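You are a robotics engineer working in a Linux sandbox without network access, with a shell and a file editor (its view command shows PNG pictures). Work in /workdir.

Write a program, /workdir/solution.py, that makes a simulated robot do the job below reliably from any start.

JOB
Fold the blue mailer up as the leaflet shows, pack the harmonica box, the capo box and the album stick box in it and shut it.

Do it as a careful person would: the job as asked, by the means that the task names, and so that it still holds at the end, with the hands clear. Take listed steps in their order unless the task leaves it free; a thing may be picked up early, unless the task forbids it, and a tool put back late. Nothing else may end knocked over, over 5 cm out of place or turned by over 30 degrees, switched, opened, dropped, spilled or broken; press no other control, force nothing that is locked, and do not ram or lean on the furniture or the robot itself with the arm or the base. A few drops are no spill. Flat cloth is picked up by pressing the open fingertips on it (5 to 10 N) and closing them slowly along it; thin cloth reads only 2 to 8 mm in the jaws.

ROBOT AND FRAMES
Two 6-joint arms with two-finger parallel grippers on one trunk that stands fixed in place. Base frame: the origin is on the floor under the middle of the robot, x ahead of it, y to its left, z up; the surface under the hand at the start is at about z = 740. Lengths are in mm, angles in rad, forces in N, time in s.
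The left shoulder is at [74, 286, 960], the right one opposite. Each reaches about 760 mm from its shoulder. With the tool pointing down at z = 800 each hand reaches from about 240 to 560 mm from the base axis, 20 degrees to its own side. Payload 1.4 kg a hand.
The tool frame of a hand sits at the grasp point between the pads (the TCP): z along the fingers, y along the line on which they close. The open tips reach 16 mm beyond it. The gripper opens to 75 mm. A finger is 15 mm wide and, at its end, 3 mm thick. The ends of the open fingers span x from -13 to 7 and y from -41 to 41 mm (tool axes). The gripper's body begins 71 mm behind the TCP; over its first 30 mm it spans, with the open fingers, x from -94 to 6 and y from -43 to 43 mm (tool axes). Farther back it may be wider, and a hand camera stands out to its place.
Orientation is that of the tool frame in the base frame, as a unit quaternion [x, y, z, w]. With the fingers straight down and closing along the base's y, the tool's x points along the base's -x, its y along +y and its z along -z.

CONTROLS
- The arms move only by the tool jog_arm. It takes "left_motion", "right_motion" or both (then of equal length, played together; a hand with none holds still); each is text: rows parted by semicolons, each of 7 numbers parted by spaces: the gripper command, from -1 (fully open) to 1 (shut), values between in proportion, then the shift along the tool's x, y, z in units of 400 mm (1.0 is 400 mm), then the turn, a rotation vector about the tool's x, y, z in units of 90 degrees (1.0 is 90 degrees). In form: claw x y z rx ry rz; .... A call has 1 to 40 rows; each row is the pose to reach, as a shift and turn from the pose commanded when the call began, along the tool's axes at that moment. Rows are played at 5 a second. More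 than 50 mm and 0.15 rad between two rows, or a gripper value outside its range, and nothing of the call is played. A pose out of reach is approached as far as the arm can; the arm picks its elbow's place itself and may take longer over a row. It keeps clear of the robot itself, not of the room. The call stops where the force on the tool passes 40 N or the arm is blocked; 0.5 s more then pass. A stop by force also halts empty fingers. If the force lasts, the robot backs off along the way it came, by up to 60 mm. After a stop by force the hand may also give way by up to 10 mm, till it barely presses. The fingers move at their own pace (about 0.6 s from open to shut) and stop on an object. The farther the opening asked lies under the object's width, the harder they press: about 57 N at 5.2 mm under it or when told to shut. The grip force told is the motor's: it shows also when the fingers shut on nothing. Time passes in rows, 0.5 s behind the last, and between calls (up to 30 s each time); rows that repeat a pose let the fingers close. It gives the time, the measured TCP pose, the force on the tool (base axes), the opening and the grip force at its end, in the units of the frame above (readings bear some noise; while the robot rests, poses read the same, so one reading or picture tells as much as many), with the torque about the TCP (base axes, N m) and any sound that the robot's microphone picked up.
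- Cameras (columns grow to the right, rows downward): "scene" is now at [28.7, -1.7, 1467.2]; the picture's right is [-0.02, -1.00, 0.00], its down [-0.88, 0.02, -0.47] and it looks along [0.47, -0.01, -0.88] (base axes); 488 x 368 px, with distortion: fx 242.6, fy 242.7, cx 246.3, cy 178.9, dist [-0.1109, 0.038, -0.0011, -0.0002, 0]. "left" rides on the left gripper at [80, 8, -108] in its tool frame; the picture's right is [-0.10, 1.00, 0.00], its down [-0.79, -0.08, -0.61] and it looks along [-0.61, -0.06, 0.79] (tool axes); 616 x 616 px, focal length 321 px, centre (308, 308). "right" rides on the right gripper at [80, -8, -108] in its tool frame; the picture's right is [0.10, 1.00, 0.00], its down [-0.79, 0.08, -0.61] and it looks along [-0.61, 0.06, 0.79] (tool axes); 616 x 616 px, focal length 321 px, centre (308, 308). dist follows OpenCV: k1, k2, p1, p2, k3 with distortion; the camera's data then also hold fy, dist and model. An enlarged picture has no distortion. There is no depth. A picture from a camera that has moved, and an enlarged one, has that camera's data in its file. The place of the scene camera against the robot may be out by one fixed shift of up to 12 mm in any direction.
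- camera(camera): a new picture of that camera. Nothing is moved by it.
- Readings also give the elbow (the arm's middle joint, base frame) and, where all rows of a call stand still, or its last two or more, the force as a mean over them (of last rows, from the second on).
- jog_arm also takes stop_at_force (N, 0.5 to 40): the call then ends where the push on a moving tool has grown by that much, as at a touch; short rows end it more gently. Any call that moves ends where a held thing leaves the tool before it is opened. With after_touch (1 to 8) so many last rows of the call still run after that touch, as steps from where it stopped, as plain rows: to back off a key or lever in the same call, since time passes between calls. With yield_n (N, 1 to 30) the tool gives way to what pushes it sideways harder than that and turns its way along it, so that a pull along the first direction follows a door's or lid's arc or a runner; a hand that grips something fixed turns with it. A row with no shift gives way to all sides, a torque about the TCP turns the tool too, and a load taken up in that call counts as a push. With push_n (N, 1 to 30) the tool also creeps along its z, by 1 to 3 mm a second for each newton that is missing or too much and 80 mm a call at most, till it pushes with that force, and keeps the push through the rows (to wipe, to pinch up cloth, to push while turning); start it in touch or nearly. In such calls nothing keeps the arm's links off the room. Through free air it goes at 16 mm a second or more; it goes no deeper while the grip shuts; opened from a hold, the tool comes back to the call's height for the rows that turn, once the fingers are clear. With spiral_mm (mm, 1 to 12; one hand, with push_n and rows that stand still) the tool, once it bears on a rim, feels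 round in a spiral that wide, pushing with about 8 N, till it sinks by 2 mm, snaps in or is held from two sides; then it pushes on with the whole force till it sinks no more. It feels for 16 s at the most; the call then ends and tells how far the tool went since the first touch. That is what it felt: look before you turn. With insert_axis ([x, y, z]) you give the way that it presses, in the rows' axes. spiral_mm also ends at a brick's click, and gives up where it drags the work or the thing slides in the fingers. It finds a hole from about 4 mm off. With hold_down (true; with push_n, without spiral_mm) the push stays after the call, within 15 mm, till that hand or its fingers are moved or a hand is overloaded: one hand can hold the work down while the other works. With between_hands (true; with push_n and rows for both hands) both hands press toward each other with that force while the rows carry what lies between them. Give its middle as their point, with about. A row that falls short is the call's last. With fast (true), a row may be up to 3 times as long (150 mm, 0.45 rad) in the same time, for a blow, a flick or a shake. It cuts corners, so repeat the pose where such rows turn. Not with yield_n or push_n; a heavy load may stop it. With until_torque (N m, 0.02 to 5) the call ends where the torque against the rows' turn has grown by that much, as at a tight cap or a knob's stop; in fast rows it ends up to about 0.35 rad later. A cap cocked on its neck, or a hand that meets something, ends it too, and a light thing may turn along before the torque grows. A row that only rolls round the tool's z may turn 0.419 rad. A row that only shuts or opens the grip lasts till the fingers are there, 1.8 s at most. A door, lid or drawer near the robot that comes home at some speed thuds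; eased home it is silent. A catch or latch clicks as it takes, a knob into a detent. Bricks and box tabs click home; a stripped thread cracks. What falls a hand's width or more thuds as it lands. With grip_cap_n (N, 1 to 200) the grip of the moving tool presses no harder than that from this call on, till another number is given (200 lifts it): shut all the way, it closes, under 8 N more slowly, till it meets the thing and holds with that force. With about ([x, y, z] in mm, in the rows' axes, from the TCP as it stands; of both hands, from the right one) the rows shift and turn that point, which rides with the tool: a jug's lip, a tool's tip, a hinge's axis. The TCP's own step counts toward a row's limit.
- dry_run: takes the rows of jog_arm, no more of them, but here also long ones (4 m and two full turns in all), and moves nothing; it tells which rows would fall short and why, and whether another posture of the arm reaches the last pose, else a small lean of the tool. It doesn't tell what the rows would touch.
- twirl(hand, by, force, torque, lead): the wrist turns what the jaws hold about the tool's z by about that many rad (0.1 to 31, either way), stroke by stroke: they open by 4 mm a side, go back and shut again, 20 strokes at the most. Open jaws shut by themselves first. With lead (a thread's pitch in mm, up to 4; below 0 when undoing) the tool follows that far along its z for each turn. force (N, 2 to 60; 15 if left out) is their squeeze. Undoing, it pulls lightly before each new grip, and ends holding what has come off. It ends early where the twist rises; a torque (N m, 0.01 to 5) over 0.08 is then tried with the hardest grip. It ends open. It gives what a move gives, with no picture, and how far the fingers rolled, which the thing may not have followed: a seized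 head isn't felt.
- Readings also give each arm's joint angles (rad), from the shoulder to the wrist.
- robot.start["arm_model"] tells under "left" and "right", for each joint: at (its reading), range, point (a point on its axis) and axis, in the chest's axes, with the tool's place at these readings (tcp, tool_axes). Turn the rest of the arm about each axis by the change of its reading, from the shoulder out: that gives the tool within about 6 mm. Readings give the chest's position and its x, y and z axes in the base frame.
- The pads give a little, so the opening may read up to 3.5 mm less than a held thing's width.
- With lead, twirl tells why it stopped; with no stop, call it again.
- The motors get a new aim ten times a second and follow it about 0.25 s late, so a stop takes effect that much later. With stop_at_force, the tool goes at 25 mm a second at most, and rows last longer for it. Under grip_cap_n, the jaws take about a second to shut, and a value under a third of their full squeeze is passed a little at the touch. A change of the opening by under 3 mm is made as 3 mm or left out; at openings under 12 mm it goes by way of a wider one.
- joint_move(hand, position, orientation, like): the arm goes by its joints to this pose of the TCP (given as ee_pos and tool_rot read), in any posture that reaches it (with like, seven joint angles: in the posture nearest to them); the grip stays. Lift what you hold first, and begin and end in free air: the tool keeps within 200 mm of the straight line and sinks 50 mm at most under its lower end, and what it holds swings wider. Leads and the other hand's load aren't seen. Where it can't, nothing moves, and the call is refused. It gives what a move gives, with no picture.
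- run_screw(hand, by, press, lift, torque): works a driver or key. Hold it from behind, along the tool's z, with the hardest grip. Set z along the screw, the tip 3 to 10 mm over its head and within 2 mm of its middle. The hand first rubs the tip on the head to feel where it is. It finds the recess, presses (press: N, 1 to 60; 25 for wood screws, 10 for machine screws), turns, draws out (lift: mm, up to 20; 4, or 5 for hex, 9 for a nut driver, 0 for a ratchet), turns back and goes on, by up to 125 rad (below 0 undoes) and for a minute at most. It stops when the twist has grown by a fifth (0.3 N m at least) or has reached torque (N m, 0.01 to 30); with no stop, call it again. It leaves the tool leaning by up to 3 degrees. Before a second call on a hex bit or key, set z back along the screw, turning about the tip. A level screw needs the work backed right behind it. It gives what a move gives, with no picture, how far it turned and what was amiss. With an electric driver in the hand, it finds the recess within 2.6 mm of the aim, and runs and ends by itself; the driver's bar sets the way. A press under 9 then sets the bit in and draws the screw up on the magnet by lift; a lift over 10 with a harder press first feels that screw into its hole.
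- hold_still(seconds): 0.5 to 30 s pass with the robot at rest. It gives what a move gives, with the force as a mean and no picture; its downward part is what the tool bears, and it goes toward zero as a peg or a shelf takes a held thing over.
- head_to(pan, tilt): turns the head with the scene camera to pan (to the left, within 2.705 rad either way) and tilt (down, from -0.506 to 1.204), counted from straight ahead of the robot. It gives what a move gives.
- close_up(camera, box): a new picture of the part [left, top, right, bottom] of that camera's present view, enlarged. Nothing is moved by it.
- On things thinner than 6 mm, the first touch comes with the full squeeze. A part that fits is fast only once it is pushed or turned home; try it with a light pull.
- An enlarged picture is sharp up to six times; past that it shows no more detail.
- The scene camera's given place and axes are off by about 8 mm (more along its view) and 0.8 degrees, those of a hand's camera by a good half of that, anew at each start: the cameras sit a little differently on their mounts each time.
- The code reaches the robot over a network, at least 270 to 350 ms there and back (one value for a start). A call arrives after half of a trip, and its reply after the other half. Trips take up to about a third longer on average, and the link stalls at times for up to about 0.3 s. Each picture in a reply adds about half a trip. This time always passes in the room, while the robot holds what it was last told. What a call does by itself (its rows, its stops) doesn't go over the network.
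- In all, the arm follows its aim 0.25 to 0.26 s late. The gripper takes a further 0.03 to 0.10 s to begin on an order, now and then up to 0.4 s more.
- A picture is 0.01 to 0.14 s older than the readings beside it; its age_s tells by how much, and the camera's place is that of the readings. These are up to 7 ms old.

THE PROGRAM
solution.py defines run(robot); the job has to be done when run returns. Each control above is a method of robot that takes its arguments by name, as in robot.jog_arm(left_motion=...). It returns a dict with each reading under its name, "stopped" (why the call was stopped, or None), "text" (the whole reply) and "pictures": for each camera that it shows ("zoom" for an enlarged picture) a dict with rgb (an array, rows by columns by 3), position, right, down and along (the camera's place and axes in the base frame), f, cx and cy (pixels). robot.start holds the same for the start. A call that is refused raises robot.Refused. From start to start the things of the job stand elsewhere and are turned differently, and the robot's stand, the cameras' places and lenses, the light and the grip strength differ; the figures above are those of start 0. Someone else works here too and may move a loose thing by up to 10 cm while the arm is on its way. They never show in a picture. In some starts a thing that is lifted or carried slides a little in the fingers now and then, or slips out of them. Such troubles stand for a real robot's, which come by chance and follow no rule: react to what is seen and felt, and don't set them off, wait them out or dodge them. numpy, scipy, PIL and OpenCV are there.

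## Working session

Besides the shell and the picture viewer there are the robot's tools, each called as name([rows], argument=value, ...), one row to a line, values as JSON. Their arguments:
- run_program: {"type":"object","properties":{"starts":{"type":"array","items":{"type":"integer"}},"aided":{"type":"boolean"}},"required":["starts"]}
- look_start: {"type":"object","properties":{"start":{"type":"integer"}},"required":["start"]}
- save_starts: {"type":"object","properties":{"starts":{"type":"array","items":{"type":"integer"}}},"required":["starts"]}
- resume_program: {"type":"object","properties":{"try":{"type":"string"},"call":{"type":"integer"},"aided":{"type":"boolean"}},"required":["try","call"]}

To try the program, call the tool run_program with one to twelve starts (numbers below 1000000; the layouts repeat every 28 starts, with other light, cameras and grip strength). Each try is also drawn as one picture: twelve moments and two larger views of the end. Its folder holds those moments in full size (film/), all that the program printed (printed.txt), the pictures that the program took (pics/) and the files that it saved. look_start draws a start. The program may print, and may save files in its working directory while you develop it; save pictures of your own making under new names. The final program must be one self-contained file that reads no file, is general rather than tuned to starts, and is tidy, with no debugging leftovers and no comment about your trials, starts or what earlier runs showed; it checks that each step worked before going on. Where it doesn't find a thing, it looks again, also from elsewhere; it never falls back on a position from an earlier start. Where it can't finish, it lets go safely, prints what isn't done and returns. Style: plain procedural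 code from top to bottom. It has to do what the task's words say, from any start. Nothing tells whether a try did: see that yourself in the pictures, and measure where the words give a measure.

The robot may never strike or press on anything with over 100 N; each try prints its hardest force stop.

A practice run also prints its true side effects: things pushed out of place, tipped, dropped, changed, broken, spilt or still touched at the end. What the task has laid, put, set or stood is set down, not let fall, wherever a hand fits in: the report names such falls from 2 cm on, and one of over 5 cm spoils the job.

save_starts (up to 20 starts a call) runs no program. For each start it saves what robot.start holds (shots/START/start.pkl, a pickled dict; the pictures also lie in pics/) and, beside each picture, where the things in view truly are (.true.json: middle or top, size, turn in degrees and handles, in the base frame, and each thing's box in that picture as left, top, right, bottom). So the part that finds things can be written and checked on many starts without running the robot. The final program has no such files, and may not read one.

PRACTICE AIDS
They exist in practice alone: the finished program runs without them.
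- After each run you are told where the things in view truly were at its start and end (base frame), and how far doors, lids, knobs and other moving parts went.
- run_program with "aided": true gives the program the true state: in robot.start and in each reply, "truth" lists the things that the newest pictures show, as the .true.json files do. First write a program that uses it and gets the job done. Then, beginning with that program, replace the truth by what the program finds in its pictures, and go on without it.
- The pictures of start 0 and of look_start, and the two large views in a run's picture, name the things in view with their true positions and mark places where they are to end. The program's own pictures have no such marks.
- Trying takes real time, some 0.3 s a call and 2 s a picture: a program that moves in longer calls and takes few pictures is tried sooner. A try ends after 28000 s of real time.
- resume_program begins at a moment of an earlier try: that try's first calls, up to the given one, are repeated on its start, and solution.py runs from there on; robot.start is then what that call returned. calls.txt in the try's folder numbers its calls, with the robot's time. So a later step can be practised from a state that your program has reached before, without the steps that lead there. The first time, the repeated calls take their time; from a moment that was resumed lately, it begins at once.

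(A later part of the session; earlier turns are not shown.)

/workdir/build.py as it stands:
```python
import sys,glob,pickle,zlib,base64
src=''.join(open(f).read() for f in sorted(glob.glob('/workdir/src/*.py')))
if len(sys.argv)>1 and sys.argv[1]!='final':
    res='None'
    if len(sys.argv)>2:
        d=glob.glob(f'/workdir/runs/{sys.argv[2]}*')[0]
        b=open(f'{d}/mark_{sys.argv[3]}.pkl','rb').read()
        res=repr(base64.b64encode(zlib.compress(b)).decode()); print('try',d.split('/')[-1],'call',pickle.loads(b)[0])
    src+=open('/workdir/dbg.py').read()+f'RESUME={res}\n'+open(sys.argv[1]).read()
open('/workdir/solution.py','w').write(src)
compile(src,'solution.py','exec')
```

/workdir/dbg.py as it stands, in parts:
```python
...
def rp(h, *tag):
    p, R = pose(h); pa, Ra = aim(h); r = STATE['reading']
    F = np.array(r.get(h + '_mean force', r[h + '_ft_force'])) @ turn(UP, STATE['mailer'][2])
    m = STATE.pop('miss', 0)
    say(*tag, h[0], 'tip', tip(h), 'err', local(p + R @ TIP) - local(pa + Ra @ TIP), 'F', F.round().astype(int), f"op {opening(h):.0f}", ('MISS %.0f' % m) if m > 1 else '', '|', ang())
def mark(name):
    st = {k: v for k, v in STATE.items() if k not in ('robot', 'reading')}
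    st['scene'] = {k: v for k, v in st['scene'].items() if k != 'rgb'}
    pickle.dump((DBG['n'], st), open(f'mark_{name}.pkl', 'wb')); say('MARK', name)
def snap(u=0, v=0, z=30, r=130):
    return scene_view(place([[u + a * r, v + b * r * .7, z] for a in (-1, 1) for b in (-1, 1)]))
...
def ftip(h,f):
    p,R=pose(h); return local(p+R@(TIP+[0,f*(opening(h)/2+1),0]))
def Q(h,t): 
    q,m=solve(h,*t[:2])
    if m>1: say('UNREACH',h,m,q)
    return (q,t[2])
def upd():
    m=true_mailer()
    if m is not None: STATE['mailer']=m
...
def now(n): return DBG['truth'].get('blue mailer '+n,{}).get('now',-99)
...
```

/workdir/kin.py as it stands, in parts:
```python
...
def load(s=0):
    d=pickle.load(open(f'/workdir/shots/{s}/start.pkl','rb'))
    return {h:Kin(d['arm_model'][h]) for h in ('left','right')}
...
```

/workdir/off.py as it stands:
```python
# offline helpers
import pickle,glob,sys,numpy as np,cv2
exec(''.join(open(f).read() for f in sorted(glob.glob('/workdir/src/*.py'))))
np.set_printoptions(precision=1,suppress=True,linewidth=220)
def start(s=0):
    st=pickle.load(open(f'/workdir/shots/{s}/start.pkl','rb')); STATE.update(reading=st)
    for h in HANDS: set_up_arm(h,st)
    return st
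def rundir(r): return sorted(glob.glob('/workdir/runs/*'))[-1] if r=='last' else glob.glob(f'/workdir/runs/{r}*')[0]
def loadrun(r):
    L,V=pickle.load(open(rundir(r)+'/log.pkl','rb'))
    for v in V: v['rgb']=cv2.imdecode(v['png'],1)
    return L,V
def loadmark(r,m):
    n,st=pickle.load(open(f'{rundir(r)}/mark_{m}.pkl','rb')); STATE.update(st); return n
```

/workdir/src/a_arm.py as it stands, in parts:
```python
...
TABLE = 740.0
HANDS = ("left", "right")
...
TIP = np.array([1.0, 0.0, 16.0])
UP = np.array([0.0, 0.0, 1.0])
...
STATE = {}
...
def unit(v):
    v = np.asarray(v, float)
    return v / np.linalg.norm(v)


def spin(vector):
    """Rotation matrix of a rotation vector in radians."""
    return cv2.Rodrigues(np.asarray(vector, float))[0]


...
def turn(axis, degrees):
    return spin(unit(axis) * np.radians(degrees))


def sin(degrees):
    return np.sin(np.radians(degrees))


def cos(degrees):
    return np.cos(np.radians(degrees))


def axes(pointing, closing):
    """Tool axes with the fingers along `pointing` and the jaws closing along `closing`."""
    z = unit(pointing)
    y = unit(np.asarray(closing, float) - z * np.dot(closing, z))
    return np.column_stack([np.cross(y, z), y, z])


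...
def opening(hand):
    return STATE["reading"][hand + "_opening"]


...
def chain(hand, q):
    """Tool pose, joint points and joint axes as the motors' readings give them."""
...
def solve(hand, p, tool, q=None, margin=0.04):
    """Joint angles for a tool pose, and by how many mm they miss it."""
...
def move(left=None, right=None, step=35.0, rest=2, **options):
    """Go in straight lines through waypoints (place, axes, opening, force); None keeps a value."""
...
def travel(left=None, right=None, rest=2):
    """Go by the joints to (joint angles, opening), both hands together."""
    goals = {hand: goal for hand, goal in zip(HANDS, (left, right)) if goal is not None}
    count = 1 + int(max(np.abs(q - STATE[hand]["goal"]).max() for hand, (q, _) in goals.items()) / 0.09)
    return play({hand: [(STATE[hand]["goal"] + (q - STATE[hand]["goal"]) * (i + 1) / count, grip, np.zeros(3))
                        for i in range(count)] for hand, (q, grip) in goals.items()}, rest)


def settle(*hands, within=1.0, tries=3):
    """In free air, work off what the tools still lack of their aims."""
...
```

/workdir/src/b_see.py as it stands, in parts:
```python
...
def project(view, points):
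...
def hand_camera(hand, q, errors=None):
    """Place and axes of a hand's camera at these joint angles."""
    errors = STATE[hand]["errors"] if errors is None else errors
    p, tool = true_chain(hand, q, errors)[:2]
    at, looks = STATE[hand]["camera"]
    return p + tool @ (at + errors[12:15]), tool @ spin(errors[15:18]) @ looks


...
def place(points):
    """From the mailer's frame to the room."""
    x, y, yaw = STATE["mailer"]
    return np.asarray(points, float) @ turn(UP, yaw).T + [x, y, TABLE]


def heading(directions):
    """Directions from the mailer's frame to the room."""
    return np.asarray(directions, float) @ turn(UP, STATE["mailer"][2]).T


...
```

run_program(starts=[0], aided=true)

```text
start 0: the program ran to its end; ended at 170 s after 524 calls; force stops 0; side effects: none; picture: runs/016_start0/film.png
truly, at the start (base frame, mm): blue mailer middle [405.0, 129.0, 741.0], turned -77.0 degrees; harmonica box middle [435.0, -346.0, 756.0], turned 162.0 degrees; blue mailer inside top [409.0, 130.0, 743.0], turned -77.0 degrees; capo box middle [457.0, -277.0, 756.0], turned 162.0 degrees; album stick box middle [479.0, -209.0, 756.0], turned 162.0 degrees; blue mailer front wall middle [312.0, 107.0, 741.0], turned to 0.0 degrees (shut 90.0, open 0.0); blue mailer right front ear middle [342.0, -15.0, 741.0], turned to -0.0 degrees (shut 90.0, open 0.0); order board middle [457.0, -277.0, 744.0], turned 162.0 degrees; blue mailer right inner wall middle [455.0, -84.0, 741.0], turned to 0.0 degrees (shut 90.0, open 0.0); blue mailer right wall top middle [446.0, -46.0, 741.0], turned to 0.0 degrees (shut 90.0, open 0.0); blue mailer left front ear middle [284.0, 231.0, 741.0], turned to -0.0 degrees (shut 90.0, open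 0.0); blue mailer right outer wall middle [437.0, -7.0, 741.0], turned to -0.0 degrees (shut 90.0, open 0.0); blue mailer left outer wall middle [373.0, 265.0, 741.0], turned to -0.0 degrees (shut 90.0, open 0.0); blue mailer back wall middle [498.0, 151.0, 741.0], turned to -0.0 degrees (shut 90.0, open 0.0); blue mailer right back ear middle [525.0, 28.0, 741.0], turned to 0.0 degrees (shut 90.0, open 0.0); blue mailer left wall top middle [364.0, 304.0, 741.0], turned to 0.0 degrees (shut 90.0, open 0.0)
truly, at the end (base frame, mm): blue mailer middle [405.0, 129.0, 741.0], turned -77.0 degrees; harmonica box middle [435.0, -346.0, 756.0], turned 162.0 degrees; blue mailer inside top [409.0, 130.0, 743.0], turned -77.0 degrees; capo box middle [457.0, -277.0, 756.0], turned 162.0 degrees; album stick box middle [479.0, -209.0, 756.0], turned 162.0 degrees; blue mailer left back ear middle [468.0, 274.0, 741.0], turned to 0.0 degrees (shut 90.0, open 0.0); order board middle [457.0, -277.0, 744.0], turned 162.0 degrees; blue mailer left lid wing middle [562.0, 288.0, 741.0], turned to 0.0 degrees (shut 90.0, open 0.0); blue mailer left outer wall middle [373.0, 265.0, 741.0], turned to -0.0 degrees (shut 90.0, open 0.0); blue mailer left wall top middle [364.0, 304.0, 741.0], turned to 0.0 degrees (shut 90.0, open 0.0); blue mailer left inner wall middle [355.0, 342.0, 741.0], turned to 0.0 degrees (shut 90.0, open 0.0); blue mailer back wall middle [498.0, 151.0, 741.0], turned to -0.0 degrees (shut 90.0, open 0.0); blue mailer lid middle [589.0, 172.0, 741.0], turned to -0.0 degrees (shut 90.0, open 0.0); blue mailer tuck flap middle [677.0, 193.0, 741.0], turned to -0.0 degrees (shut 90.0, open 0.0); blue mailer left front ear middle [284.0, 231.0, 741.0], turned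 to -0.0 degrees (shut 90.0, open 0.0); blue mailer right inner wall middle [455.0, -84.0, 741.0], turned to 0.0 degrees (shut 90.0, open 0.0)
truly, parts that move: blue mailer front wall turns from 90 (shut) to 0 (open) degrees: 0 at the start, 0 to 0 on the way, 0 at the end; blue mailer right front ear turns from 90 (shut) to 0 (open) degrees: -0 at the start, -0 to -0 on the way, -0 at the end; blue mailer right inner wall turns from 90 (shut) to 0 (open) degrees: 0 at the start, 0 to 0 on the way, 0 at the end; blue mailer right wall top turns from 90 (shut) to 0 (open) degrees: 0 at the start, 0 to 0 on the way, 0 at the end; blue mailer left front ear turns from 90 (shut) to 0 (open) degrees: -0 at the start, -0 to -0 on the way, -0 at the end; blue mailer right outer wall turns from 90 (shut) to 0 (open) degrees: -0 at the start, -0 to -0 on the way, -0 at the end; blue mailer left outer wall turns from 90 (shut) to 0 (open) degrees: -0 at the start, -0 to -0 on the way, -0 at the end; blue mailer back wall turns from 90 (shut) to 0 (open) degrees: -0 at the start, -0 to -0 on the way, -0 at the end
```

```bash
cd /workdir && cat $(ls -d runs/* | tail -1)/out.txt; ls $(ls -d runs/* | tail -1)
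```

```text
[4] left hand would fall short: row 35 (row 35: the arm would meet the other arm; short by 3.0 mm and 0.017 rad; another posture of the arm reaches the last pose)
right hand would fall short: row 34, 35 (row 34: the arm would meet the other arm; short by 5.0 mm and 0.017 rad; another posture of the arm reaches the last pose)
[4] every row is in reach
[4] every row is in reach
[4] left hand would fall short: row 40 (row 40: the arm would meet the robot's body; short by 6.0 mm and 0.035 rad; no clear posture reaches the last pose from here; it does with the tool turned by [-0.192, 0.175, -0.017] rad about the base axes)
[4] every row is in reach
calls.txt
dry.pkl
film
film.png
log.pkl
out.txt
pics
printed.txt
solution.py
```

```bash
cd /workdir
cat > t.py <<'EOF'
from off import *
import re,collections
start(0)
D=pickle.load(open('runs/016_start0/dry.pkl','rb'))
c=collections.Counter()
for mode,path,g,txt in D:
    c[(mode,tuple(sorted(set(re.findall(r'\(row \d+: ([^;)]*)',txt)))) or txt[:30])]+=1
for k,v in c.most_common(): print(v,k)
q=np.array([0,0.9,1.0,0.0,1.571,0]); p,R,P,A=chain('left',q)
print(p,R,P,A,sep='\n'); print((P-p)@R); print(STATE['left']['range'])
q,m=solve('left',np.array([400,300,756.]),axes(-UP,[0,1,0])); p,R,P,A=chain('left',q); print(q,m,P,(P-p)@R,sep='\n')
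EOF
python3 t.py
```

```text
278 ('pair', 'every row is in reach')
112 ('pair', ('the arm would meet the other arm',))
72 ('body', ("the arm would meet the robot's body",))
48 ('body', 'every row is in reach')
7 ('pair', ("the arm would meet the robot's body",))
2 ('pair', ('the arm would meet the other arm', "the arm would meet the robot's body"))
1 ('pair', ('joint 6 at its end (1 is at the shoulder', 'the arm would meet the other arm'))
[751.2 300.  982.1]
[[-0.3 -0.   0.9]
 [-0.   1.   0. ]
 [-0.9  0.  -0.3]]
[[  60.   300.   919. ]
 [  80.   299.9  959.9]
 [ 286.8  299.9 1124. ]
 [ 538.1  300.  1101.6]
 [ 620.8  299.9 1115. ]
 [ 641.5  300.  1066.2]]
[[ 0.   0.  -1. ]
 [ 0.   1.   0. ]
 [ 0.   1.  -0. ]
 [ 0.   1.  -0. ]
 [ 0.3  0.   0.9]
 [-0.9 -0.   0.3]]
[[ 283.3    0.1 -633.7]
 [ 238.1    0.1 -627.9]
 [  15.9    0.  -485.3]
 [ -44.1    0.  -240.3]
 [ -83.5   -0.  -166.3]
 [ -44.1    0.  -131. ]]
[[-2.6  3. ]
 [-1.5  2.1]
 [ 0.   3.1]
 [-1.5  1.5]
 [ 0.   3.1]
 [-2.1  2.1]]
[-0.   0.7  1.8  0.6  1.6 -0. ]
0.0014080348841861879
[[  60.   300.   919. ]
 [  80.   299.9  959.9]
 [ 252.2  299.9 1160. ]
 [ 444.1  300.   996.3]
 [ 483.5  300.   922.3]
 [ 444.1  300.   887. ]]
[[ 340.     0.  -163. ]
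 [ 320.    -0.1 -203.9]
 [ 147.8   -0.1 -404. ]
 [ -44.1   -0.  -240.3]
 [ -83.5   -0.  -166.3]
 [ -44.1    0.  -131. ]]
```

View /workdir/runs/015_start0/film.png

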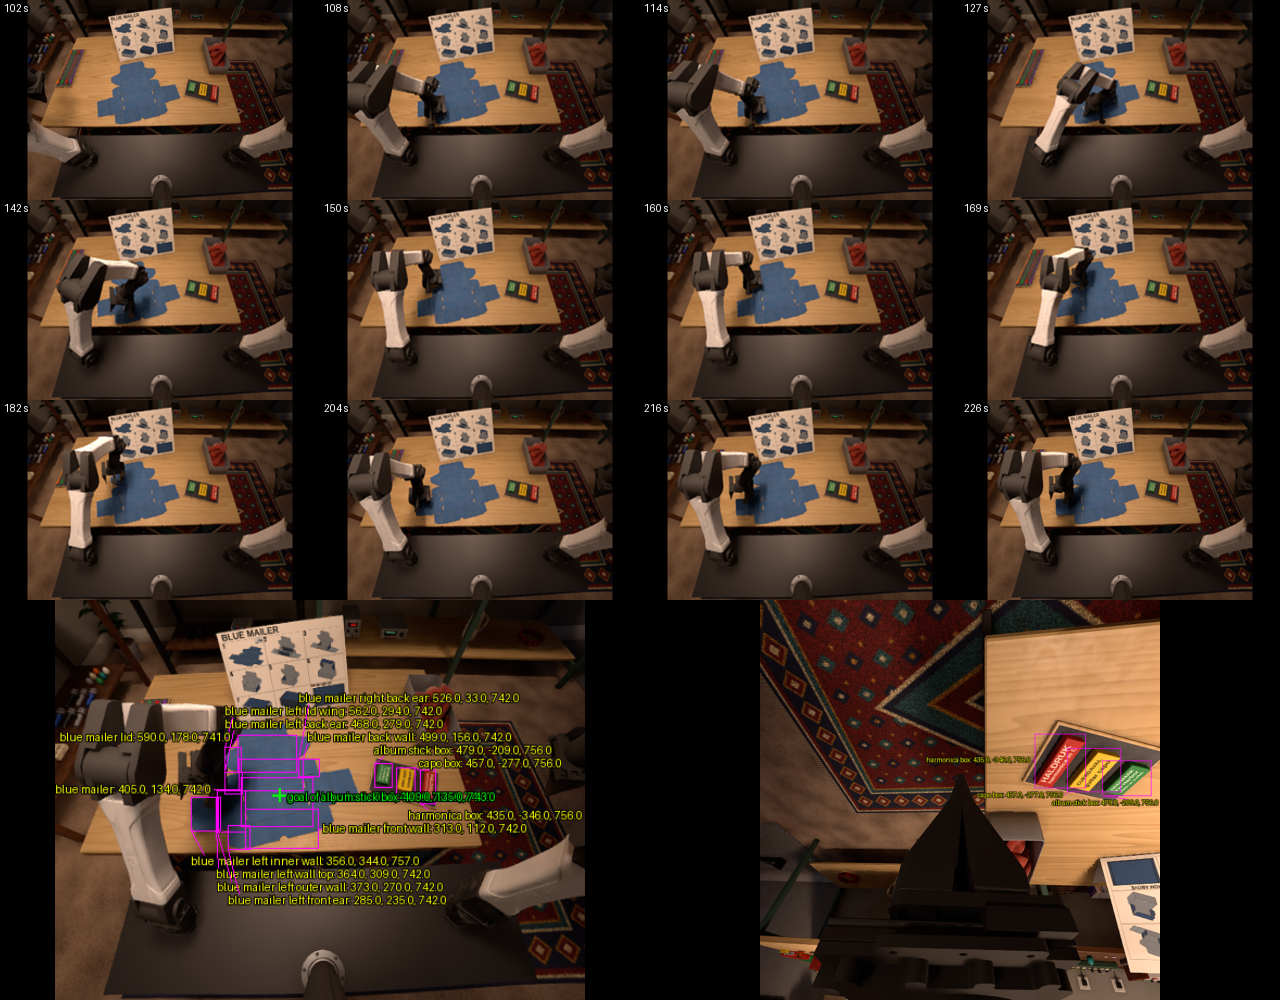

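```bash
cd /workdir && cat > chk.py <<'EOF'
# offline geometry checker
from off import *
from scipy.spatial import cKDTree
def _poly_pts(poly,st):
    poly=np.array(poly,np.float32); lo,hi=poly.min(0),poly.max(0); out=[]
    for a,b in zip(poly,np.roll(poly,-1,0)):
        n=max(1,int(np.linalg.norm(b-a)/st)); out+=[a+(b-a)*i/n for i in range(n)]
    for x in np.arange(lo[0]+st/2,hi[0],st):
        for y in np.arange(lo[1]+st/2,hi[1],st):
            if cv2.pointPolygonTest(poly,(float(x),float(y)),True)>st/3: out.append((x,y))
    return np.array(out)
def _box(lo,hi,st=9):
    g=[np.linspace(a,b,max(2,int((b-a)/st)+2)) for a,b in zip(lo,hi)]
    P=np.array(np.meshgrid(*g)).reshape(3,-1).T
    return P[((P==lo)|(P==hi)).any(1)]
FP=_poly_pts([(7,16),(-5,16),(-50,-37),(-75,-52),(-75,-62),(7,-62)],5)
FT=np.interp(-FP[:,1],[-16,14,62],[2.2,8,26])
BODY=_box((-98,-50,-95),(7,50,-62))
CAM=np.vstack([_box((-20,-7,-135),(85,7,-122)),_box((74,-15,-142),(108,15,-108))])
def gripper(hand,g):
    f=[np.column_stack([FP[:,0],s*(g/2+t*FT),FP[:,1]]) for s in (1,-1) for t in (0,1)]
    cam=CAM+[0,8 if hand=='left' else -8,0]*(CAM[:,:1]>70)
    P=np.vstack(f+[BODY,cam]); n=len(FP)
    tag=np.array(['fing']*4*n+['body']*len(BODY)+['cam']*len(CAM),dtype='U6'); tag[:4*n][np.tile(FP[:,1]>-2,4)]='tip'
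    return P,tag
def arm_cloud(hand,q,g,true=True):
    p,R,J,A=(true_chain if true else chain)(hand,q)
    P,tag=gripper(hand,g); P=p+P@R.T; r=np.zeros(len(P))
    S=[]
    def cap(a,b,rad,name):
        for s in np.linspace(0,1,max(2,int(np.linalg.norm(b-a)/12))): S.append((*(a+(b-a)*s),rad,name))
    w=p+R@[-44.1,0,-166.3]
    cap(p+R@[-44.1,0,-110],w,31,'mot')
    cap(w,w-A[4]*58,33,'j5')
    d=unit(J[3]-w)
    cap(w-A[4]*58,J[3]-A[4]*30,30,'j5')
    cap(J[3]-A[3]*14,J[3]+A[3]*14,33,'j4')
    # forearm: 245 along, 60 across
    e=J[3]-J[2]; a=np.arctan2(60,245); ax=spin(A[3]*a)@unit(e); ax2=spin(-A[3]*a)@unit(e)
    up=J[3]-245*(ax if ax[2]<ax2[2] else ax2)
    cap(up,J[3],30,'fore'); cap(J[2],up,45,'elb'); cap(J[1],J[2],33,'upper')
    P=np.vstack([P,[s[:3] for s in S]]); r=np.r_[r,[s[3] for s in S]]; tag=np.r_[tag,[s[4] for s in S]]
    return P,r,tag
def arm_arm(a,b):
    from scipy.spatial.distance import cdist
    d=cdist(a[0][::1],b[0][::1])-a[1][:,None]-b[1][None]; i,j=np.unravel_index(d.argmin(),d.shape)
    return d[i,j],a[2][i],b[2][j]
def arm_plate(a,x=165,z=866):
    d=np.hypot(np.maximum(a[0][:,0]-x,0),np.maximum(np.abs(a[0][:,2]-z+10)-10,0))-a[1]; d[a[2]=='upper']=999
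    return d.min(),a[2][d.argmin()]
EOF
cat > t.py <<'EOF'
from chk import *
import re,collections
start(0)
D=pickle.load(open('runs/016_start0/dry.pkl','rb'))
res=collections.defaultdict(list); ok=[]; B=[]; BO=[]
for mode,path,g,txt in D:
    rows=[int(x) for x in re.findall(r'\(row (\d+): the arm would meet the other',txt)]
    if rows:
        k=min(rows)-1
        d=arm_arm(*[arm_cloud(h,path[h][k],g[h]) for h in HANDS]); d0=arm_arm(*[arm_cloud(h,path[h][k-1],g[h]) for h in HANDS])
        res[tuple(sorted(d[1:]))].append((round(d0[0]),round(d[0])))
    elif mode=='pair' and 'every' in txt:
        d=arm_arm(*[arm_cloud(h,path[h][-1],g[h]) for h in HANDS]); ok.append(d)
    m=re.search(r"(left|right) hand would[^(]*\(row (\d+): the arm would meet the robot",txt)
    if m: h=m[1]; B.append(arm_cloud(h,path[h][int(m[2])-2],g[h]))
for k,v in res.items(): print(k,v)
print(sorted((round(d[0]),d[1],d[2]) for d in ok)[:25])
for x in (150,165,180):
  for z in (866,880):
    d=np.array([arm_plate(a,x,z)[0] for a in B]); print(x,z,np.percentile(d,[5,25,50,75,95]))
print(sorted((round(arm_plate(a)[0]),arm_plate(a)[1]) for a in B))
EOF
python3 t.py | sed 's/np.str_//g'
```

```text
(('body'), ('mot')) [(1, 1), (-15, -18), (-1, -9), (-12, -18), (-2, -5), (-1, -7), (-16, -22), (-13, -19), (-21, -23), (-1, -10), (0, -3), (-19, -19), (-7, -14), (0, -5), (1, 0), (-14, -17), (1, -1), (2, -3), (-6, -15), (-9, -13), (3, 3), (1, -4), (-5, -10), (1, -4), (-4, -4), (-10, -12), (-5, -13), (1, -3), (1, 0), (13, 6), (-11, -13)]
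(('body'), ('body')) [(3, 1), (2, 2), (1, 3), (4, 2), (1, 1), (1, 2), (2, 1), (1, 2), (4, 2), (2, 1), (1, 1), (2, 2), (2, 2), (39, 31), (2, 2), (3, 2), (2, 3), (2, 1), (2, 1), (3, 4), (7, 3), (20, 11), (26, 24), (8, 2), (15, 6), (8, 3), (4, 4), (5, 4), (1, 1), (10, 7), (1, 1), (2, 2), (4, 3), (1, 1)]
(('j5'), ('j5')) [(55, 13), (-28, -26)]
(('fing'), ('tip')) [(7, 3), (2, 2)]
(('fing'), ('mot')) [(-17, -21), (-2, -1), (-16, -23), (0, -7), (-4, -7)]
(('body'), ('fing')) [(1, 1), (3, 2), (4, 1), (1, 1), (1, 1), (2, 1), (1, 1), (1, 1), (3, 2), (5, 2), (1, 1), (2, 1), (2, 2), (2, 2), (24, 15)]
(('body'), ('j5')) [(-7, -9), (-6, -13), (-5, -8), (-4, -9), (-5, -7)]
(('body'), ('cam')) [(2, 1), (23, 24), (1, 1)]
(('cam'), ('mot')) [(-17, -23), (-11, -16), (-14, -19), (-28, -26), (-16, -21), (-5, -10), (-15, -21), (-29, -28)]
(('cam'), ('j5')) [(3, -11), (-6, -11), (-16, -21), (-14, -23), (-7, -12), (-12, -18), (-6, -14), (-10, -17)]
(('j4'), ('j5')) [(88, 30)]
(('fing'), ('fing')) [(1, 1)]
[(-60, ('mot'), ('mot')), (-56, ('j5'), ('fore')), (-56, ('j5'), ('j5')), (-56, ('j5'), ('j5')), (-56, ('j5'), ('j5')), (-55, ('fore'), ('j5')), (-53, ('j5'), ('j5')), (-52, ('j4'), ('j5')), (-52, ('mot'), ('mot')), (-51, ('j4'), ('j5')), (-50, ('j5'), ('j4')), (-50, ('mot'), ('mot')), (-49, ('j4'), ('j5')), (-49, ('j5'), ('j5')), (-48, ('j4'), ('j5')), (-47, ('j4'), ('fore')), (-47, ('j5'), ('j4')), (-47, ('j5'), ('j5')), (-46, ('j5'), ('fore')), (-46, ('j5'), ('j5')), (-41, ('mot'), ('j5')), (-39, ('elb'), ('fore')), (-36, ('j5'), ('j5')), (-36, ('mot'), ('mot')), (-35, ('fore'), ('j5'))]
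150 866 [-1.8  0.1 13.3 20.1 26.1]
150 880 [-14.6   0.   12.2  19.7  25.6]
165 866 [-10.9   0.    1.2   7.1  11.9]
165 880 [-20.1   0.    0.    5.   16. ]
180 866 [-21.2   0.    0.    0.    3.9]
180 880 [-27.9   0.    0.    0.    7.3]
[(-27, ('j5')), (-27, ('j5')), (-12, ('mot')), (-11, ('j5')), (-11, ('j5')), (-9, ('j5')), (-8, ('j5')), (-8, ('mot')), (-6, ('j5')), (-3, ('j5')), (-1, ('j5')), (0, ('body')), (0, ('body')), (0, ('body')), (0, ('body')), (0, ('body')), (0, ('body')), (0, ('body')), (0, ('body')), (0, ('cam')), (0, ('cam')), (0, ('cam')), (0, ('cam')), (0, ('cam')), (0, ('cam')), (0, ('cam')), (0, ('cam')), (0, ('cam')), (0, ('cam')), (0, ('cam')), (0, ('cam')), (0, ('cam')), (0, ('cam')), (0, ('cam')), (0, ('cam')), (0, ('fing')), (0, ('fing')), (0, ('fing')), (0, ('j4')), (1, ('body')), (1, ('body')), (1, ('fing')), (2, ('body')), (3, ('body')), (3, ('body')), (3, ('body')), (3, ('body')), (3, ('cam')), (4, ('body')), (4, ('body')), (5, ('body')), (5, ('body')), (5, ('cam')), (6, ('body')), (6, ('body')), (6, ('body')), (6, ('body')), (6, ('body')), (7, ('body')), (7, ('body')), (7, ('body')), (8, ('body')), (8, ('body')), (8, ('body')), (9, ('body')), (9, ('body')), (9, ('body')), (9, ('body')), (10, ('body')), (10, ('body')), (10, ('cam')), (11, ('body')), (11, ('body')), (11, ('body')), (11, ('cam')), (12, ('body')), (12, ('body')), (12, ('body')), (13, ('body')), (13, ('j5')), (17, ('fing'))]
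```

```bash
cd /workdir
cat > src/ab_card.py <<'EOF'


# ---------------------------------------------------------------- the mailer

CARD = 2.8
SIDE_OF = {"left": -1, "right": 1}


def card_panels():
    """Each panel's parent, a point on its crease, the way out from it and its outline on the flat blank."""
    panels = {
        "floor": (None, None, None, [(-103.3, -59), (103.3, -59), (103.3, 59), (-103.3, 59)]),
        "front": ("floor", (0, -59), (0, -1), [(-100.5, -131.8), (100.5, -131.8), (100.5, -59), (-100.5, -59)]),
        "back": ("floor", (0, 59), (0, 1), [(-100.5, 59), (100.5, 59), (100.5, 131.8), (-100.5, 131.8)]),
        "lid": ("back", (0, 131.8), (0, 1), [(-92.3, 131.8), (92.3, 131.8), (92.3, 245.5), (-92.3, 245.5)]),
        "flap": ("lid", (0, 245.5), (0, 1), [(-87.2, 245.5), (87.2, 245.5), (87.2, 289), (81, 304.5), (65, 310.9),
                                             (-65, 310.9), (-81, 304.5), (-87.2, 289)]),
    }
    for side, s in SIDE_OF.items():
        def mirrored(outline, t=1):
            return [(s * u, t * v) for u, v in outline][::s * t]

        ear = [(100, 62), (154.4, 64), (154.4, 114.2), (130, 127.9), (100, 130)]
        wing = [(92.1, 133.5), (110, 137), (125.8, 145.2), (135.9, 154.2), (145.6, 166.6), (155, 181.6), (155, 215.7),
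                (92.1, 238.4)]
        panels.update({
            side + " front ear": ("front", (s * 100, -95), (s, 0), mirrored(ear, -1)),
            side + " back ear": ("back", (s * 100, 95), (s, 0), mirrored(ear)),
            side + " outer": ("floor", (s * 103.3, 0), (s, 0),
                              mirrored([(103.3, -60.2), (176.4, -60.2), (176.4, 60.2), (103.3, 60.2)])),
            side + " top": (side + " outer", (s * 176.4, 0), (s, 0),
                            mirrored([(176.4, -56.3), (183.2, -56), (183.2, 56), (176.4, 56.3)])),
            side + " inner": (side + " top", (s * 183.2, 0), (s, 0),
                              mirrored([(183.2, -56), (253.3, -53), (253.3, 53), (183.2, 56)])),
            side + " wing": ("lid", (s * 92.1, 190), (s, 0), mirrored(wing)),
        })
    return panels


PANELS = card_panels()


def folded(name, points, folds):
    """Where points (u, v, height over the mid-plane) of a panel of the flat blank lie with these folds made."""
    points = np.asarray(points, float)
    while name != "floor":
        parent, crease, out, _ = PANELS[name]
        crease = np.array([*crease, 0.0])
        points = (points - crease) @ turn([out[1], -out[0], 0], folds.get(name, 0.0)).T + crease
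        name = parent
    return points + CARD / 2 * UP
EOF
sed -i '/^CARD = 2.8$/d' src/b_see.py
cat >> chk.py <<'EOF'
def panel_dist(P,name,folds):
    o=folded(name,[[0,0,0],[1,0,0],[0,1,0],[0,0,1]],folds); L=(P-o[0])@(o[1:]-o[0]).T
    poly=np.array(PANELS[name][3],float); a,b=poly,np.roll(poly,-1,0); e=b-a
    w=L[:,None,:2]-a; t=np.clip((w*e).sum(2)/(e*e).sum(1),0,1); d=np.linalg.norm(w-t[...,None]*e,axis=2).min(1)
    ins=(e[:,0]*w[...,1]-e[:,1]*w[...,0]>=0).all(1)
    return np.hypot(np.where(ins,0,d),L[:,2])-1.4
def loc(p):
    x,y,yaw=STATE['mailer']; return (np.asarray(p,float)-[x,y,TABLE])@turn(UP,yaw)
def arm_card(c,folds,touch=()):
    P=loc(c[0]); best=(999,'','')
    for n in PANELS:
        d=panel_dist(P,n,folds)-c[1]
        flat=abs(folded(n,np.c_[np.array(PANELS[n][3]),np.zeros(len(PANELS[n][3]))],folds)[:,2]).max()<2
        if n in touch or flat: d[(c[2]=='tip')|(c[2]=='fing')]=999
        if d.min()<best[0]: best=(d.min(),str(c[2][d.argmin()]),n)
    d=P[:,2]-c[1]; d[c[2]=='tip']=999; d[(c[2]=='fing')]+=3
    if d.min()<best[0]: best=(d.min(),str(c[2][d.argmin()]),'table')
    return best
def setm(x,y,psi): STATE['mailer']=np.array([x,y,psi-90.])
def T(u,v,z,zd,yd,g=0,f=0,F=(0,0,0)):
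    R=axes(heading(zd),heading(yd)); return (place([u,v,z])-R@(TIP+[0,f*(g/2+1),0]),R,g,heading(F))
def jmargin(h,q):
    r=STATE[h]['range']; m=np.minimum(q-r[:,0],r[:,1]-q); m[2]=min(m[2],q[2]-0.25); return m.min(),int(m.argmin())+1
def check(h,way,other=None,q=None):
    # way: list of (waypoint, folds, touch)
    out=dict(miss=0,jm=(9,0),card=(999,),plate=(999,),arm=(999,))
    for k,(w,folds,touch) in enumerate(way):
        q,m=solve(h,w[0],w[1],q); c=arm_cloud(h,q,w[2])
        out['miss']=max(out['miss'],m); out['jm']=min(out['jm'],jmargin(h,q)+(k,))
        out['card']=min(out['card'],arm_card(c,folds,touch)+(k,)); out['plate']=min(out['plate'],arm_plate(c)+(k,))
        if other is not None: out['arm']=min(out['arm'],arm_arm(c,other)+(k,))
    return out
def fmt(o):
    f=lambda t:' '.join('%.2g'%x if isinstance(x,float) and abs(x)<3 else '%.0f'%x if isinstance(x,float) else str(x) for x in t)
    return f"miss {o['miss']:.0f} | jm {f(o['jm'])} | card {f(o['card'])} | plate {f(o['plate'])}"+(f" | arm {f(o['arm'])}" if o['arm'][0]<999 else '')
EOF
cat > t.py <<'EOF'
from chk import *
start(0)
def P(foot,out,sign,a,gap,g,N=0):
    out=np.array(out,float); rad=out*cos(a)+UP*sin(a); tan=-out*sin(a)+UP*cos(a)
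    return T(*(np.array(foot,float)+rad*gap/2),-tan,sign*out,g,0,(0,0,-N))
for pose_ in ((340,225,0),(375,180,0),(410,130,0),(340,225,20),(410,130,20)):
    setm(*pose_); print(pose_)
    for name,foot,out,hs in (('front',(-60,-60,3),(0,-1,0),'l'),('front',(0,-56,3),(0,-1,0),'l'),('front',(60,-60,3),(0,-1,0),'lr'),('back',(-118,57,3),(0,1,0),'l'),('back',(118,57,3),(0,1,0),'lr'),('left inner',(-184,0,3),(-1,0,0),'l'),('right inner',(184,0,3),(1,0,0),'lr')):
        for h in hs:
            h=dict(l='left',r='right')[h]
            for sg in (1,-1):
                o=check(h,[(P(foot,out,sg,a,72,72),{name:a},(name,'left back ear','right back ear','left wing','right wing')) for a in (0,25,50)])
                if o['miss']<15: print('  ',name,foot,h,sg,fmt(o))
EOF
python3 t.py
```

```text
(340, 225, 0)
   front (-60, -60, 3) left 1 miss 0 | jm 0.18 4 2 | card 14 fing table 2 | plate 29 body 0
   front (-60, -60, 3) left -1 miss 0 | jm 0.17 4 2 | card 14 fing table 2 | plate 29 body 0
   front (0, -56, 3) left 1 miss 0 | jm 0.17 4 2 | card 14 fing table 2 | plate 32 j5 0
   front (0, -56, 3) left -1 miss 0 | jm 0.13 4 2 | card 14 fing table 2 | plate 33 fing 0
   front (60, -60, 3) left 1 miss 0 | jm 0.04 6 0 | card 14 fing table 2 | plate 29 body 0
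   front (60, -60, 3) left -1 miss 0 | jm 0.097 4 2 | card 14 fing table 2 | plate 29 body 0
   back (-118, 57, 3) left 1 miss 0 | jm 0.24 3 2 | card 14 fing table 2 | plate 27 j5 2
   back (-118, 57, 3) left -1 miss 0 | jm 0.32 3 2 | card 14 fing table 2 | plate 33 j5 2
   back (118, 57, 3) left 1 miss 0 | jm 0.72 3 2 | card 14 fing table 2 | plate 50 j5 2
   back (118, 57, 3) left -1 miss 0 | jm 0.059 6 1 | card 14 fing table 2 | plate 40 j5 2
   left inner (-184, 0, 3) left 1 miss 0 | jm 0.66 5 2 | card 14 fing table 2 | plate 68 cam 0
   right inner (184, 0, 3) left -1 miss 0 | jm 0.75 4 0 | card 14 fing table 2 | plate 68 cam 1
(375, 180, 0)
   front (-60, -60, 3) left 1 miss 0 | jm 0.067 4 2 | card 14 fing table 2 | plate 49 j5 0
   front (-60, -60, 3) left -1 miss 0 | jm 0.04 4 2 | card 14 fing table 2 | plate 53 j5 0
   front (0, -56, 3) left 1 miss 0 | jm 0.04 4 2 | card 14 fing table 2 | plate 54 j5 0
   front (0, -56, 3) left -1 miss 5 | jm 0.04 4 2 | card 15 fing table 2 | plate 60 j5 0
   front (60, -60, 3) left 1 miss 8 | jm 0.04 4 2 | card 14 fing table 2 | plate 58 j5 0
   front (60, -60, 3) left -1 miss 9 | jm 0.04 4 2 | card 16 fing table 2 | plate 58 fing 0
   back (-118, 57, 3) left 1 miss 0 | jm 0.4 3 2 | card 14 fing table 2 | plate 59 j5 2
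   back (-118, 57, 3) left -1 miss 0 | jm 0.4 3 2 | card 14 fing table 2 | plate 59 j5 2
   back (118, 57, 3) left 1 miss 0 | jm 0.52 4 0 | card 14 fing table 2 | plate 85 j5 2
   back (118, 57, 3) left -1 miss 4 | jm 0.04 6 1 | card 14 fing table 2 | plate 75 j5 2
   left inner (-184, 0, 3) left 1 miss 0 | jm 0.68 5 2 | card 14 fing table 2 | plate 103 cam 2
   right inner (184, 0, 3) left -1 miss 0 | jm 0.53 4 0 | card 14 fing table 2 | plate 103 cam 1
(410, 130, 0)
   front (-60, -60, 3) left 1 miss 8 | jm 0.04 4 2 | card 15 fing table 2 | plate 77 j5 0
   front (-60, -60, 3) left -1 miss 13 | jm 0.04 4 2 | card 16 fing table 2 | plate 83 j5 0
   front (0, -56, 3) left 1 miss 11 | jm 0.04 4 2 | card 15 fing table 2 | plate 84 j5 0
   front (60, -60, 3) left 1 miss 15 | jm 0.04 4 2 | card 15 fing table 2 | plate 94 fing 0
   back (-118, 57, 3) left 1 miss 0 | jm 0.6 3 2 | card 14 fing table 2 | plate 94 j5 2
   back (-118, 57, 3) left -1 miss 0 | jm 0.47 6 1 | card 14 fing table 2 | plate 89 j5 2
   back (118, 57, 3) left -1 miss 8 | jm 0.04 6 0 | card 14 fing table 2 | plate 110 j5 2
   back (118, 57, 3) right 1 miss 12 | jm 0.04 6 0 | card 14 fing table 2 | plate 125 j4 2
   left inner (-184, 0, 3) left 1 miss 0 | jm 0.59 4 2 | card 14 fing table 2 | plate 138 cam 2
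(340, 225, 20)
   front (-60, -60, 3) left 1 miss 0 | jm 0.08 6 0 | card 14 fing table 2 | plate 0 body 0
   front (-60, -60, 3) left -1 miss 0 | jm 0.26 4 2 | card 14 fing table 2 | plate 15 body 0
   front (0, -56, 3) left -1 miss 0 | jm 0.19 4 2 | card 14 fing table 2 | plate 38 fing 0
   front (60, -60, 3) left -1 miss 0 | jm 0.13 4 2 | card 14 fing table 2 | plate 51 fing 0
   back (-118, 57, 3) left 1 miss 0 | jm 0.18 3 2 | card 14 fing table 2 | plate 11 j5 2
   back (-118, 57, 3) left -1 miss 0 | jm 0.077 3 2 | card 14 fing table 2 | plate -16 j5 2
   back (118, 57, 3) left 1 miss 0 | jm 0.65 4 0 | card 14 fing table 2 | plate 104 j5 2
   left inner (-184, 0, 3) left 1 miss 0 | jm 0.73 5 2 | card 14 fing table 2 | plate 1 cam 0
   right inner (184, 0, 3) left 1 miss 6 | jm 0.04 6 0 | card 14 fing table 2 | plate 74 j5 2
   right inner (184, 0, 3) left -1 miss 0 | jm 0.6 4 0 | card 14 fing table 2 | plate 99 cam 2
(410, 130, 20)
   front (-60, -60, 3) left -1 miss 2 | jm 0.04 4 2 | card 15 fing table 2 | plate 78 fing 0
   front (0, -56, 3) left -1 miss 10 | jm 0.04 4 2 | card 16 fing table 2 | plate 101 fing 0
   back (-118, 57, 3) left 1 miss 0 | jm 0.59 3 2 | card 14 fing table 2 | plate 83 j5 2
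   back (-118, 57, 3) left -1 miss 0 | jm 0.13 6 1 | card 14 fing table 2 | plate 46 j5 2
   left inner (-184, 0, 3) left 1 miss 0 | jm 0.34 4 2 | card 14 fing table 2 | plate 61 cam 0
   right inner (184, 0, 3) left 1 miss 12 | jm 0.04 6 1 | card 14 fing table 2 | plate 124 elb 0
```

```bash
cd /workdir && cat > t.py <<'EOF'
from off import *
start(0); loadmark('007','cal'); L,V=loadrun('007')
def lay(v,ur,vr,res):
    U,W=np.meshgrid(np.arange(ur[0],ur[1],res),np.arange(vr[1],vr[0],-res))
    px=project(v,place(np.c_[U.ravel(),W.ravel(),np.full(U.size,2.8)])).reshape(*U.shape,2).astype(np.float32)-.5
    im=cv2.remap(v['rgb'],px[...,0],px[...,1],cv2.INTER_CUBIC)[:,:,::-1].copy()
    for n,P in PANELS.items():
        pts=np.array([[(u-ur[0])/res,(vr[1]-w)/res] for u,w in P[3]])
        cv2.polylines(im,[np.round(pts*16).astype(np.int32)],True,(0,255,255),1,cv2.LINE_AA,4)
    return im
out=[]
for v in V:
    if 'hand' in v:
        v['at'],v['axes']=hand_camera(v['hand'],v['joints'])
        s=-1 if v['hand']=='left' else 1
        px=project(v,place([s*115,120,3]))[0]
        if 80<px[0]<530 and 30<px[1]<330: out.append((np.linalg.norm(v['at']-place([s*115,120,3])),lay(v,(-170,-70) if s<0 else (70,170),(45,165),0.2)))
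out.sort(key=lambda x:x[0]); print([round(o[0]) for o in out])
cv2.imwrite('tmp/m.png',np.hstack([o[1] for o in out[:3]]))
EOF
python3 t.py
```

```text
[212, 217, 224, 234, 237, 291, 296, 304, 322]
```

View /workdir/tmp/m.png

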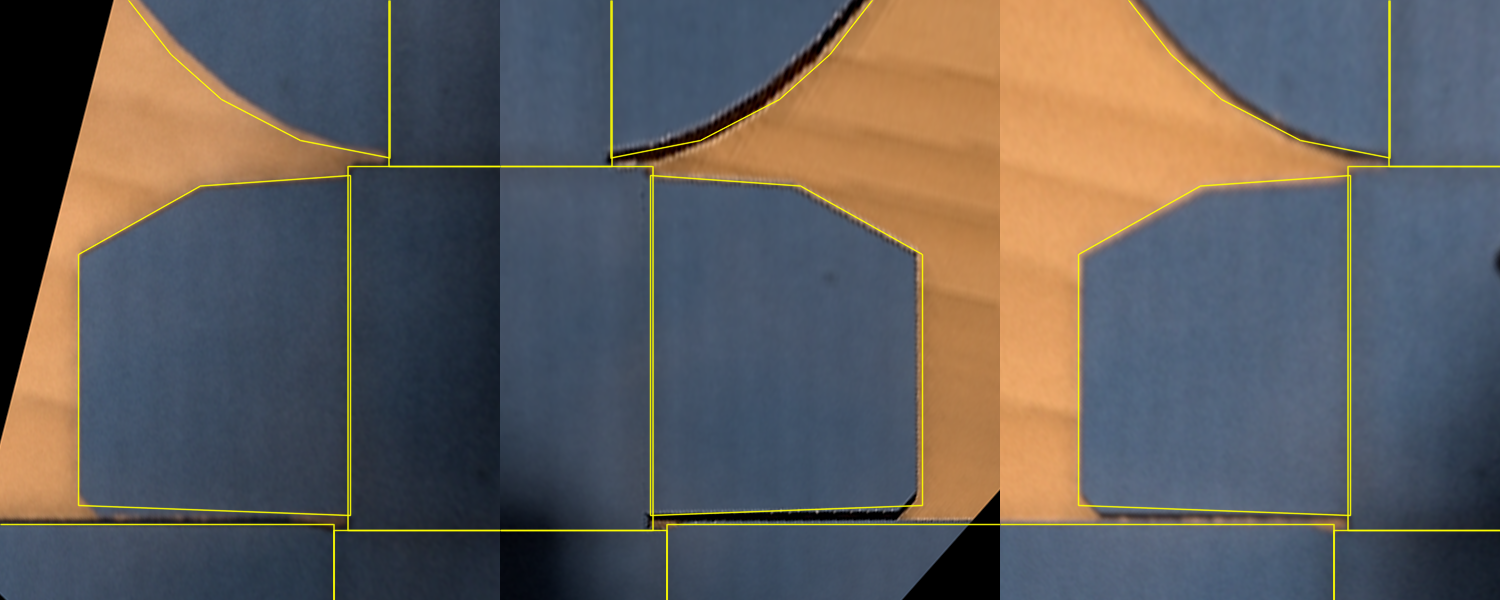

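```bash
cd /workdir && sed -i 's/ear = \[(100, 62), (154.4, 64), (154.4, 114.2)/ear = [(100, 62), (151, 62), (154.4, 66), (154.4, 114.2)/; s/(110, 137), (125.8, 145.2), (135.9, 154.2)/(110, 137.8), (125.8, 146.5), (135.9, 155.2)/' src/ab_card.py && cat >> dbg.py <<'EOF'
def P(foot,out,sign,a,gap,g,N=0):
    out=np.array(out,float); rad=out*cos(a)+UP*sin(a); tan=-out*sin(a)+UP*cos(a)
    return T(*(np.array(foot,float)+rad*gap/2),-tan,sign*out,g,0,(0,0,-N))
def flipx(h,edge,out,sign,N,cap,angles,gap=75,clear=3):
    upd(); out=np.array(out,float); foot=np.array([*edge,2.8])+out*(clear-gap)
    travel(**{h:Q(h,P(foot+[0,0,90],out,sign,-2.4,gap,gap))})
    move(**{h:P(foot+[0,0,8],out,sign,-2.4,gap,gap)}); settle(h)
    move(**{h:[P(foot,out,sign,-2.4,gap,gap),P(foot,out,sign,-2.4,gap,gap,N)]},step=4); rp(h,'== down',ftip(h,1),ftip(h,-1))
    foot=foot+out*clear/2; gap-=clear
    move(**{h:P(foot,out,sign,-2.4,gap,0,N)},rest=8,grip_cap_n=cap); rp(h,'shut',ftip(h,1),ftip(h,-1))
    for a in angles:
        move(**{h:P(foot,out,sign,a,gap,0,N)},step=2); rp(h,a,ftip(h,1),ftip(h,-1),STATE['reading'][h+'_moment']@turn(UP,STATE['mailer'][2])*100)
        if opening(h)<gap-14: break
    snap(*foot[:2],20,110)
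    move(**{h:P(foot,out,sign,max(a-33,-2.4),gap,0,N)},step=4)
    move(**{h:P(foot,out,sign,max(a-33,-2.4),gap,75,0)},rest=4,grip_cap_n=200); rp(h,'open')
    move(**{h:P(foot+[0,0,70],out,sign,max(a-33,-2.4),gap,75,0)}); rp(h,'off')
EOF
cat > e12.py <<'EOF'
def experiment():
    flipx('left',(-40,-131.8),[0,-1,0],-1,20,12,(4,10,20,30,42))
    if now('front wall')<5: flipx('left',(-40,-131.8),[0,-1,0],-1,28,20,(4,10,20,30,42))
    flipx('left',(-118,128.8),[0,1,0],1,20,12,(4,10,20,30,42,55),gap=72)
    if now('back wall')<5: flipx('left',(-118,128.8),[0,1,0],1,28,20,(4,10,20,30,42,55),gap=68)
    mark('flipped')
EOF
python3 build.py e12.py 007 cal
```

```text
try 007_start0 call 41
```

resume_program(try="007_start0", call=41, aided=true)

```text
start 0: the program ran to its end; ended at 173 s after 33 calls; force stops 0; side effects: none; picture: runs/017_start0/film.png
truly, at the start (base frame, mm): blue mailer middle [405.0, 129.0, 741.0], turned -77.0 degrees; harmonica box middle [435.0, -346.0, 756.0], turned 162.0 degrees; blue mailer inside top [409.0, 130.0, 743.0], turned -77.0 degrees; capo box middle [457.0, -277.0, 756.0], turned 162.0 degrees; album stick box middle [479.0, -209.0, 756.0], turned 162.0 degrees; blue mailer front wall middle [312.0, 107.0, 741.0], turned to 0.0 degrees (shut 90.0, open 0.0); blue mailer right front ear middle [342.0, -15.0, 741.0], turned to -0.0 degrees (shut 90.0, open 0.0); order board middle [457.0, -277.0, 744.0], turned 162.0 degrees; blue mailer right inner wall middle [455.0, -84.0, 741.0], turned to 0.0 degrees (shut 90.0, open 0.0); blue mailer right wall top middle [446.0, -46.0, 741.0], turned to 0.0 degrees (shut 90.0, open 0.0); blue mailer left front ear middle [284.0, 231.0, 741.0], turned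 to -0.0 degrees (shut 90.0, open 0.0); blue mailer right outer wall middle [437.0, -7.0, 741.0], turned to -0.0 degrees (shut 90.0, open 0.0); blue mailer left outer wall middle [373.0, 265.0, 741.0], turned to -0.0 degrees (shut 90.0, open 0.0); blue mailer back wall middle [498.0, 151.0, 741.0], turned to -0.0 degrees (shut 90.0, open 0.0); blue mailer right back ear middle [525.0, 28.0, 741.0], turned to 0.0 degrees (shut 90.0, open 0.0); blue mailer left wall top middle [364.0, 304.0, 741.0], turned to 0.0 degrees (shut 90.0, open 0.0)
truly, at the end (base frame, mm): blue mailer middle [404.0, 130.0, 742.0], turned -77.0 degrees; harmonica box middle [435.0, -346.0, 756.0], turned 162.0 degrees; blue mailer inside top [408.0, 130.0, 743.0], turned -77.0 degrees; capo box middle [457.0, -277.0, 756.0], turned 162.0 degrees; album stick box middle [479.0, -209.0, 756.0], turned 162.0 degrees; blue mailer left back ear middle [465.0, 273.0, 754.0], turned to 0.2 degrees (shut 90.0, open 0.0); blue mailer left lid wing middle [553.0, 286.0, 789.0], turned to 0.0 degrees (shut 90.0, open 0.0); blue mailer left outer wall middle [373.0, 266.0, 742.0], turned to -0.0 degrees (shut 90.0, open 0.0); blue mailer back wall middle [495.0, 150.0, 755.0], turned to 21.6 degrees (shut 90.0, open 0.0); blue mailer left wall top middle [364.0, 305.0, 742.0], turned to 0.2 degrees (shut 90.0, open 0.0); blue mailer lid middle [580.0, 170.0, 789.0], turned to 0.0 degrees (shut 90.0, open 0.0); blue mailer left inner wall middle [355.0, 343.0, 742.0], turned to 0.0 degrees (shut 90.0, open 0.0); blue mailer left front ear middle [285.0, 232.0, 751.0], turned to 0.0 degrees (shut 90.0, open 0.0); blue mailer tuck flap middle [662.0, 189.0, 822.0], turned to 0.0 degrees (shut 90.0, open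 0.0); blue mailer front wall middle [312.0, 108.0, 751.0], turned to 14.4 degrees (shut 90.0, open 0.0); blue mailer right lid wing middle [606.0, 54.0, 789.0], turned to 0.0 degrees (shut 90.0, open 0.0)
truly, parts that move: blue mailer front wall turns from 90 (shut) to 0 (open) degrees: 0 at the start, 0 to 43.2 on the way, 14.4 at the end; blue mailer right front ear turns from 90 (shut) to 0 (open) degrees: -0 at the start, -0 to -0 on the way, 0 at the end; blue mailer right inner wall turns from 90 (shut) to 0 (open) degrees: 0 at the start, 0 to 0 on the way, 0 at the end; blue mailer right wall top turns from 90 (shut) to 0 (open) degrees: 0 at the start, 0 to 0 on the way, -0 at the end; blue mailer left front ear turns from 90 (shut) to 0 (open) degrees: -0 at the start, -0 to -0 on the way, 0 at the end; blue mailer right outer wall turns from 90 (shut) to 0 (open) degrees: -0 at the start, -0 to 0.1 on the way, 0.1 at the end; blue mailer left outer wall turns from 90 (shut) to 0 (open) degrees: -0 at the start, -0 to 0.1 on the way, -0 at the end; blue mailer back wall turns from 90 (shut) to 0 (open) degrees: -0 at the start, -0.3 to 55.5 on the way, 21.6 at the end
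```

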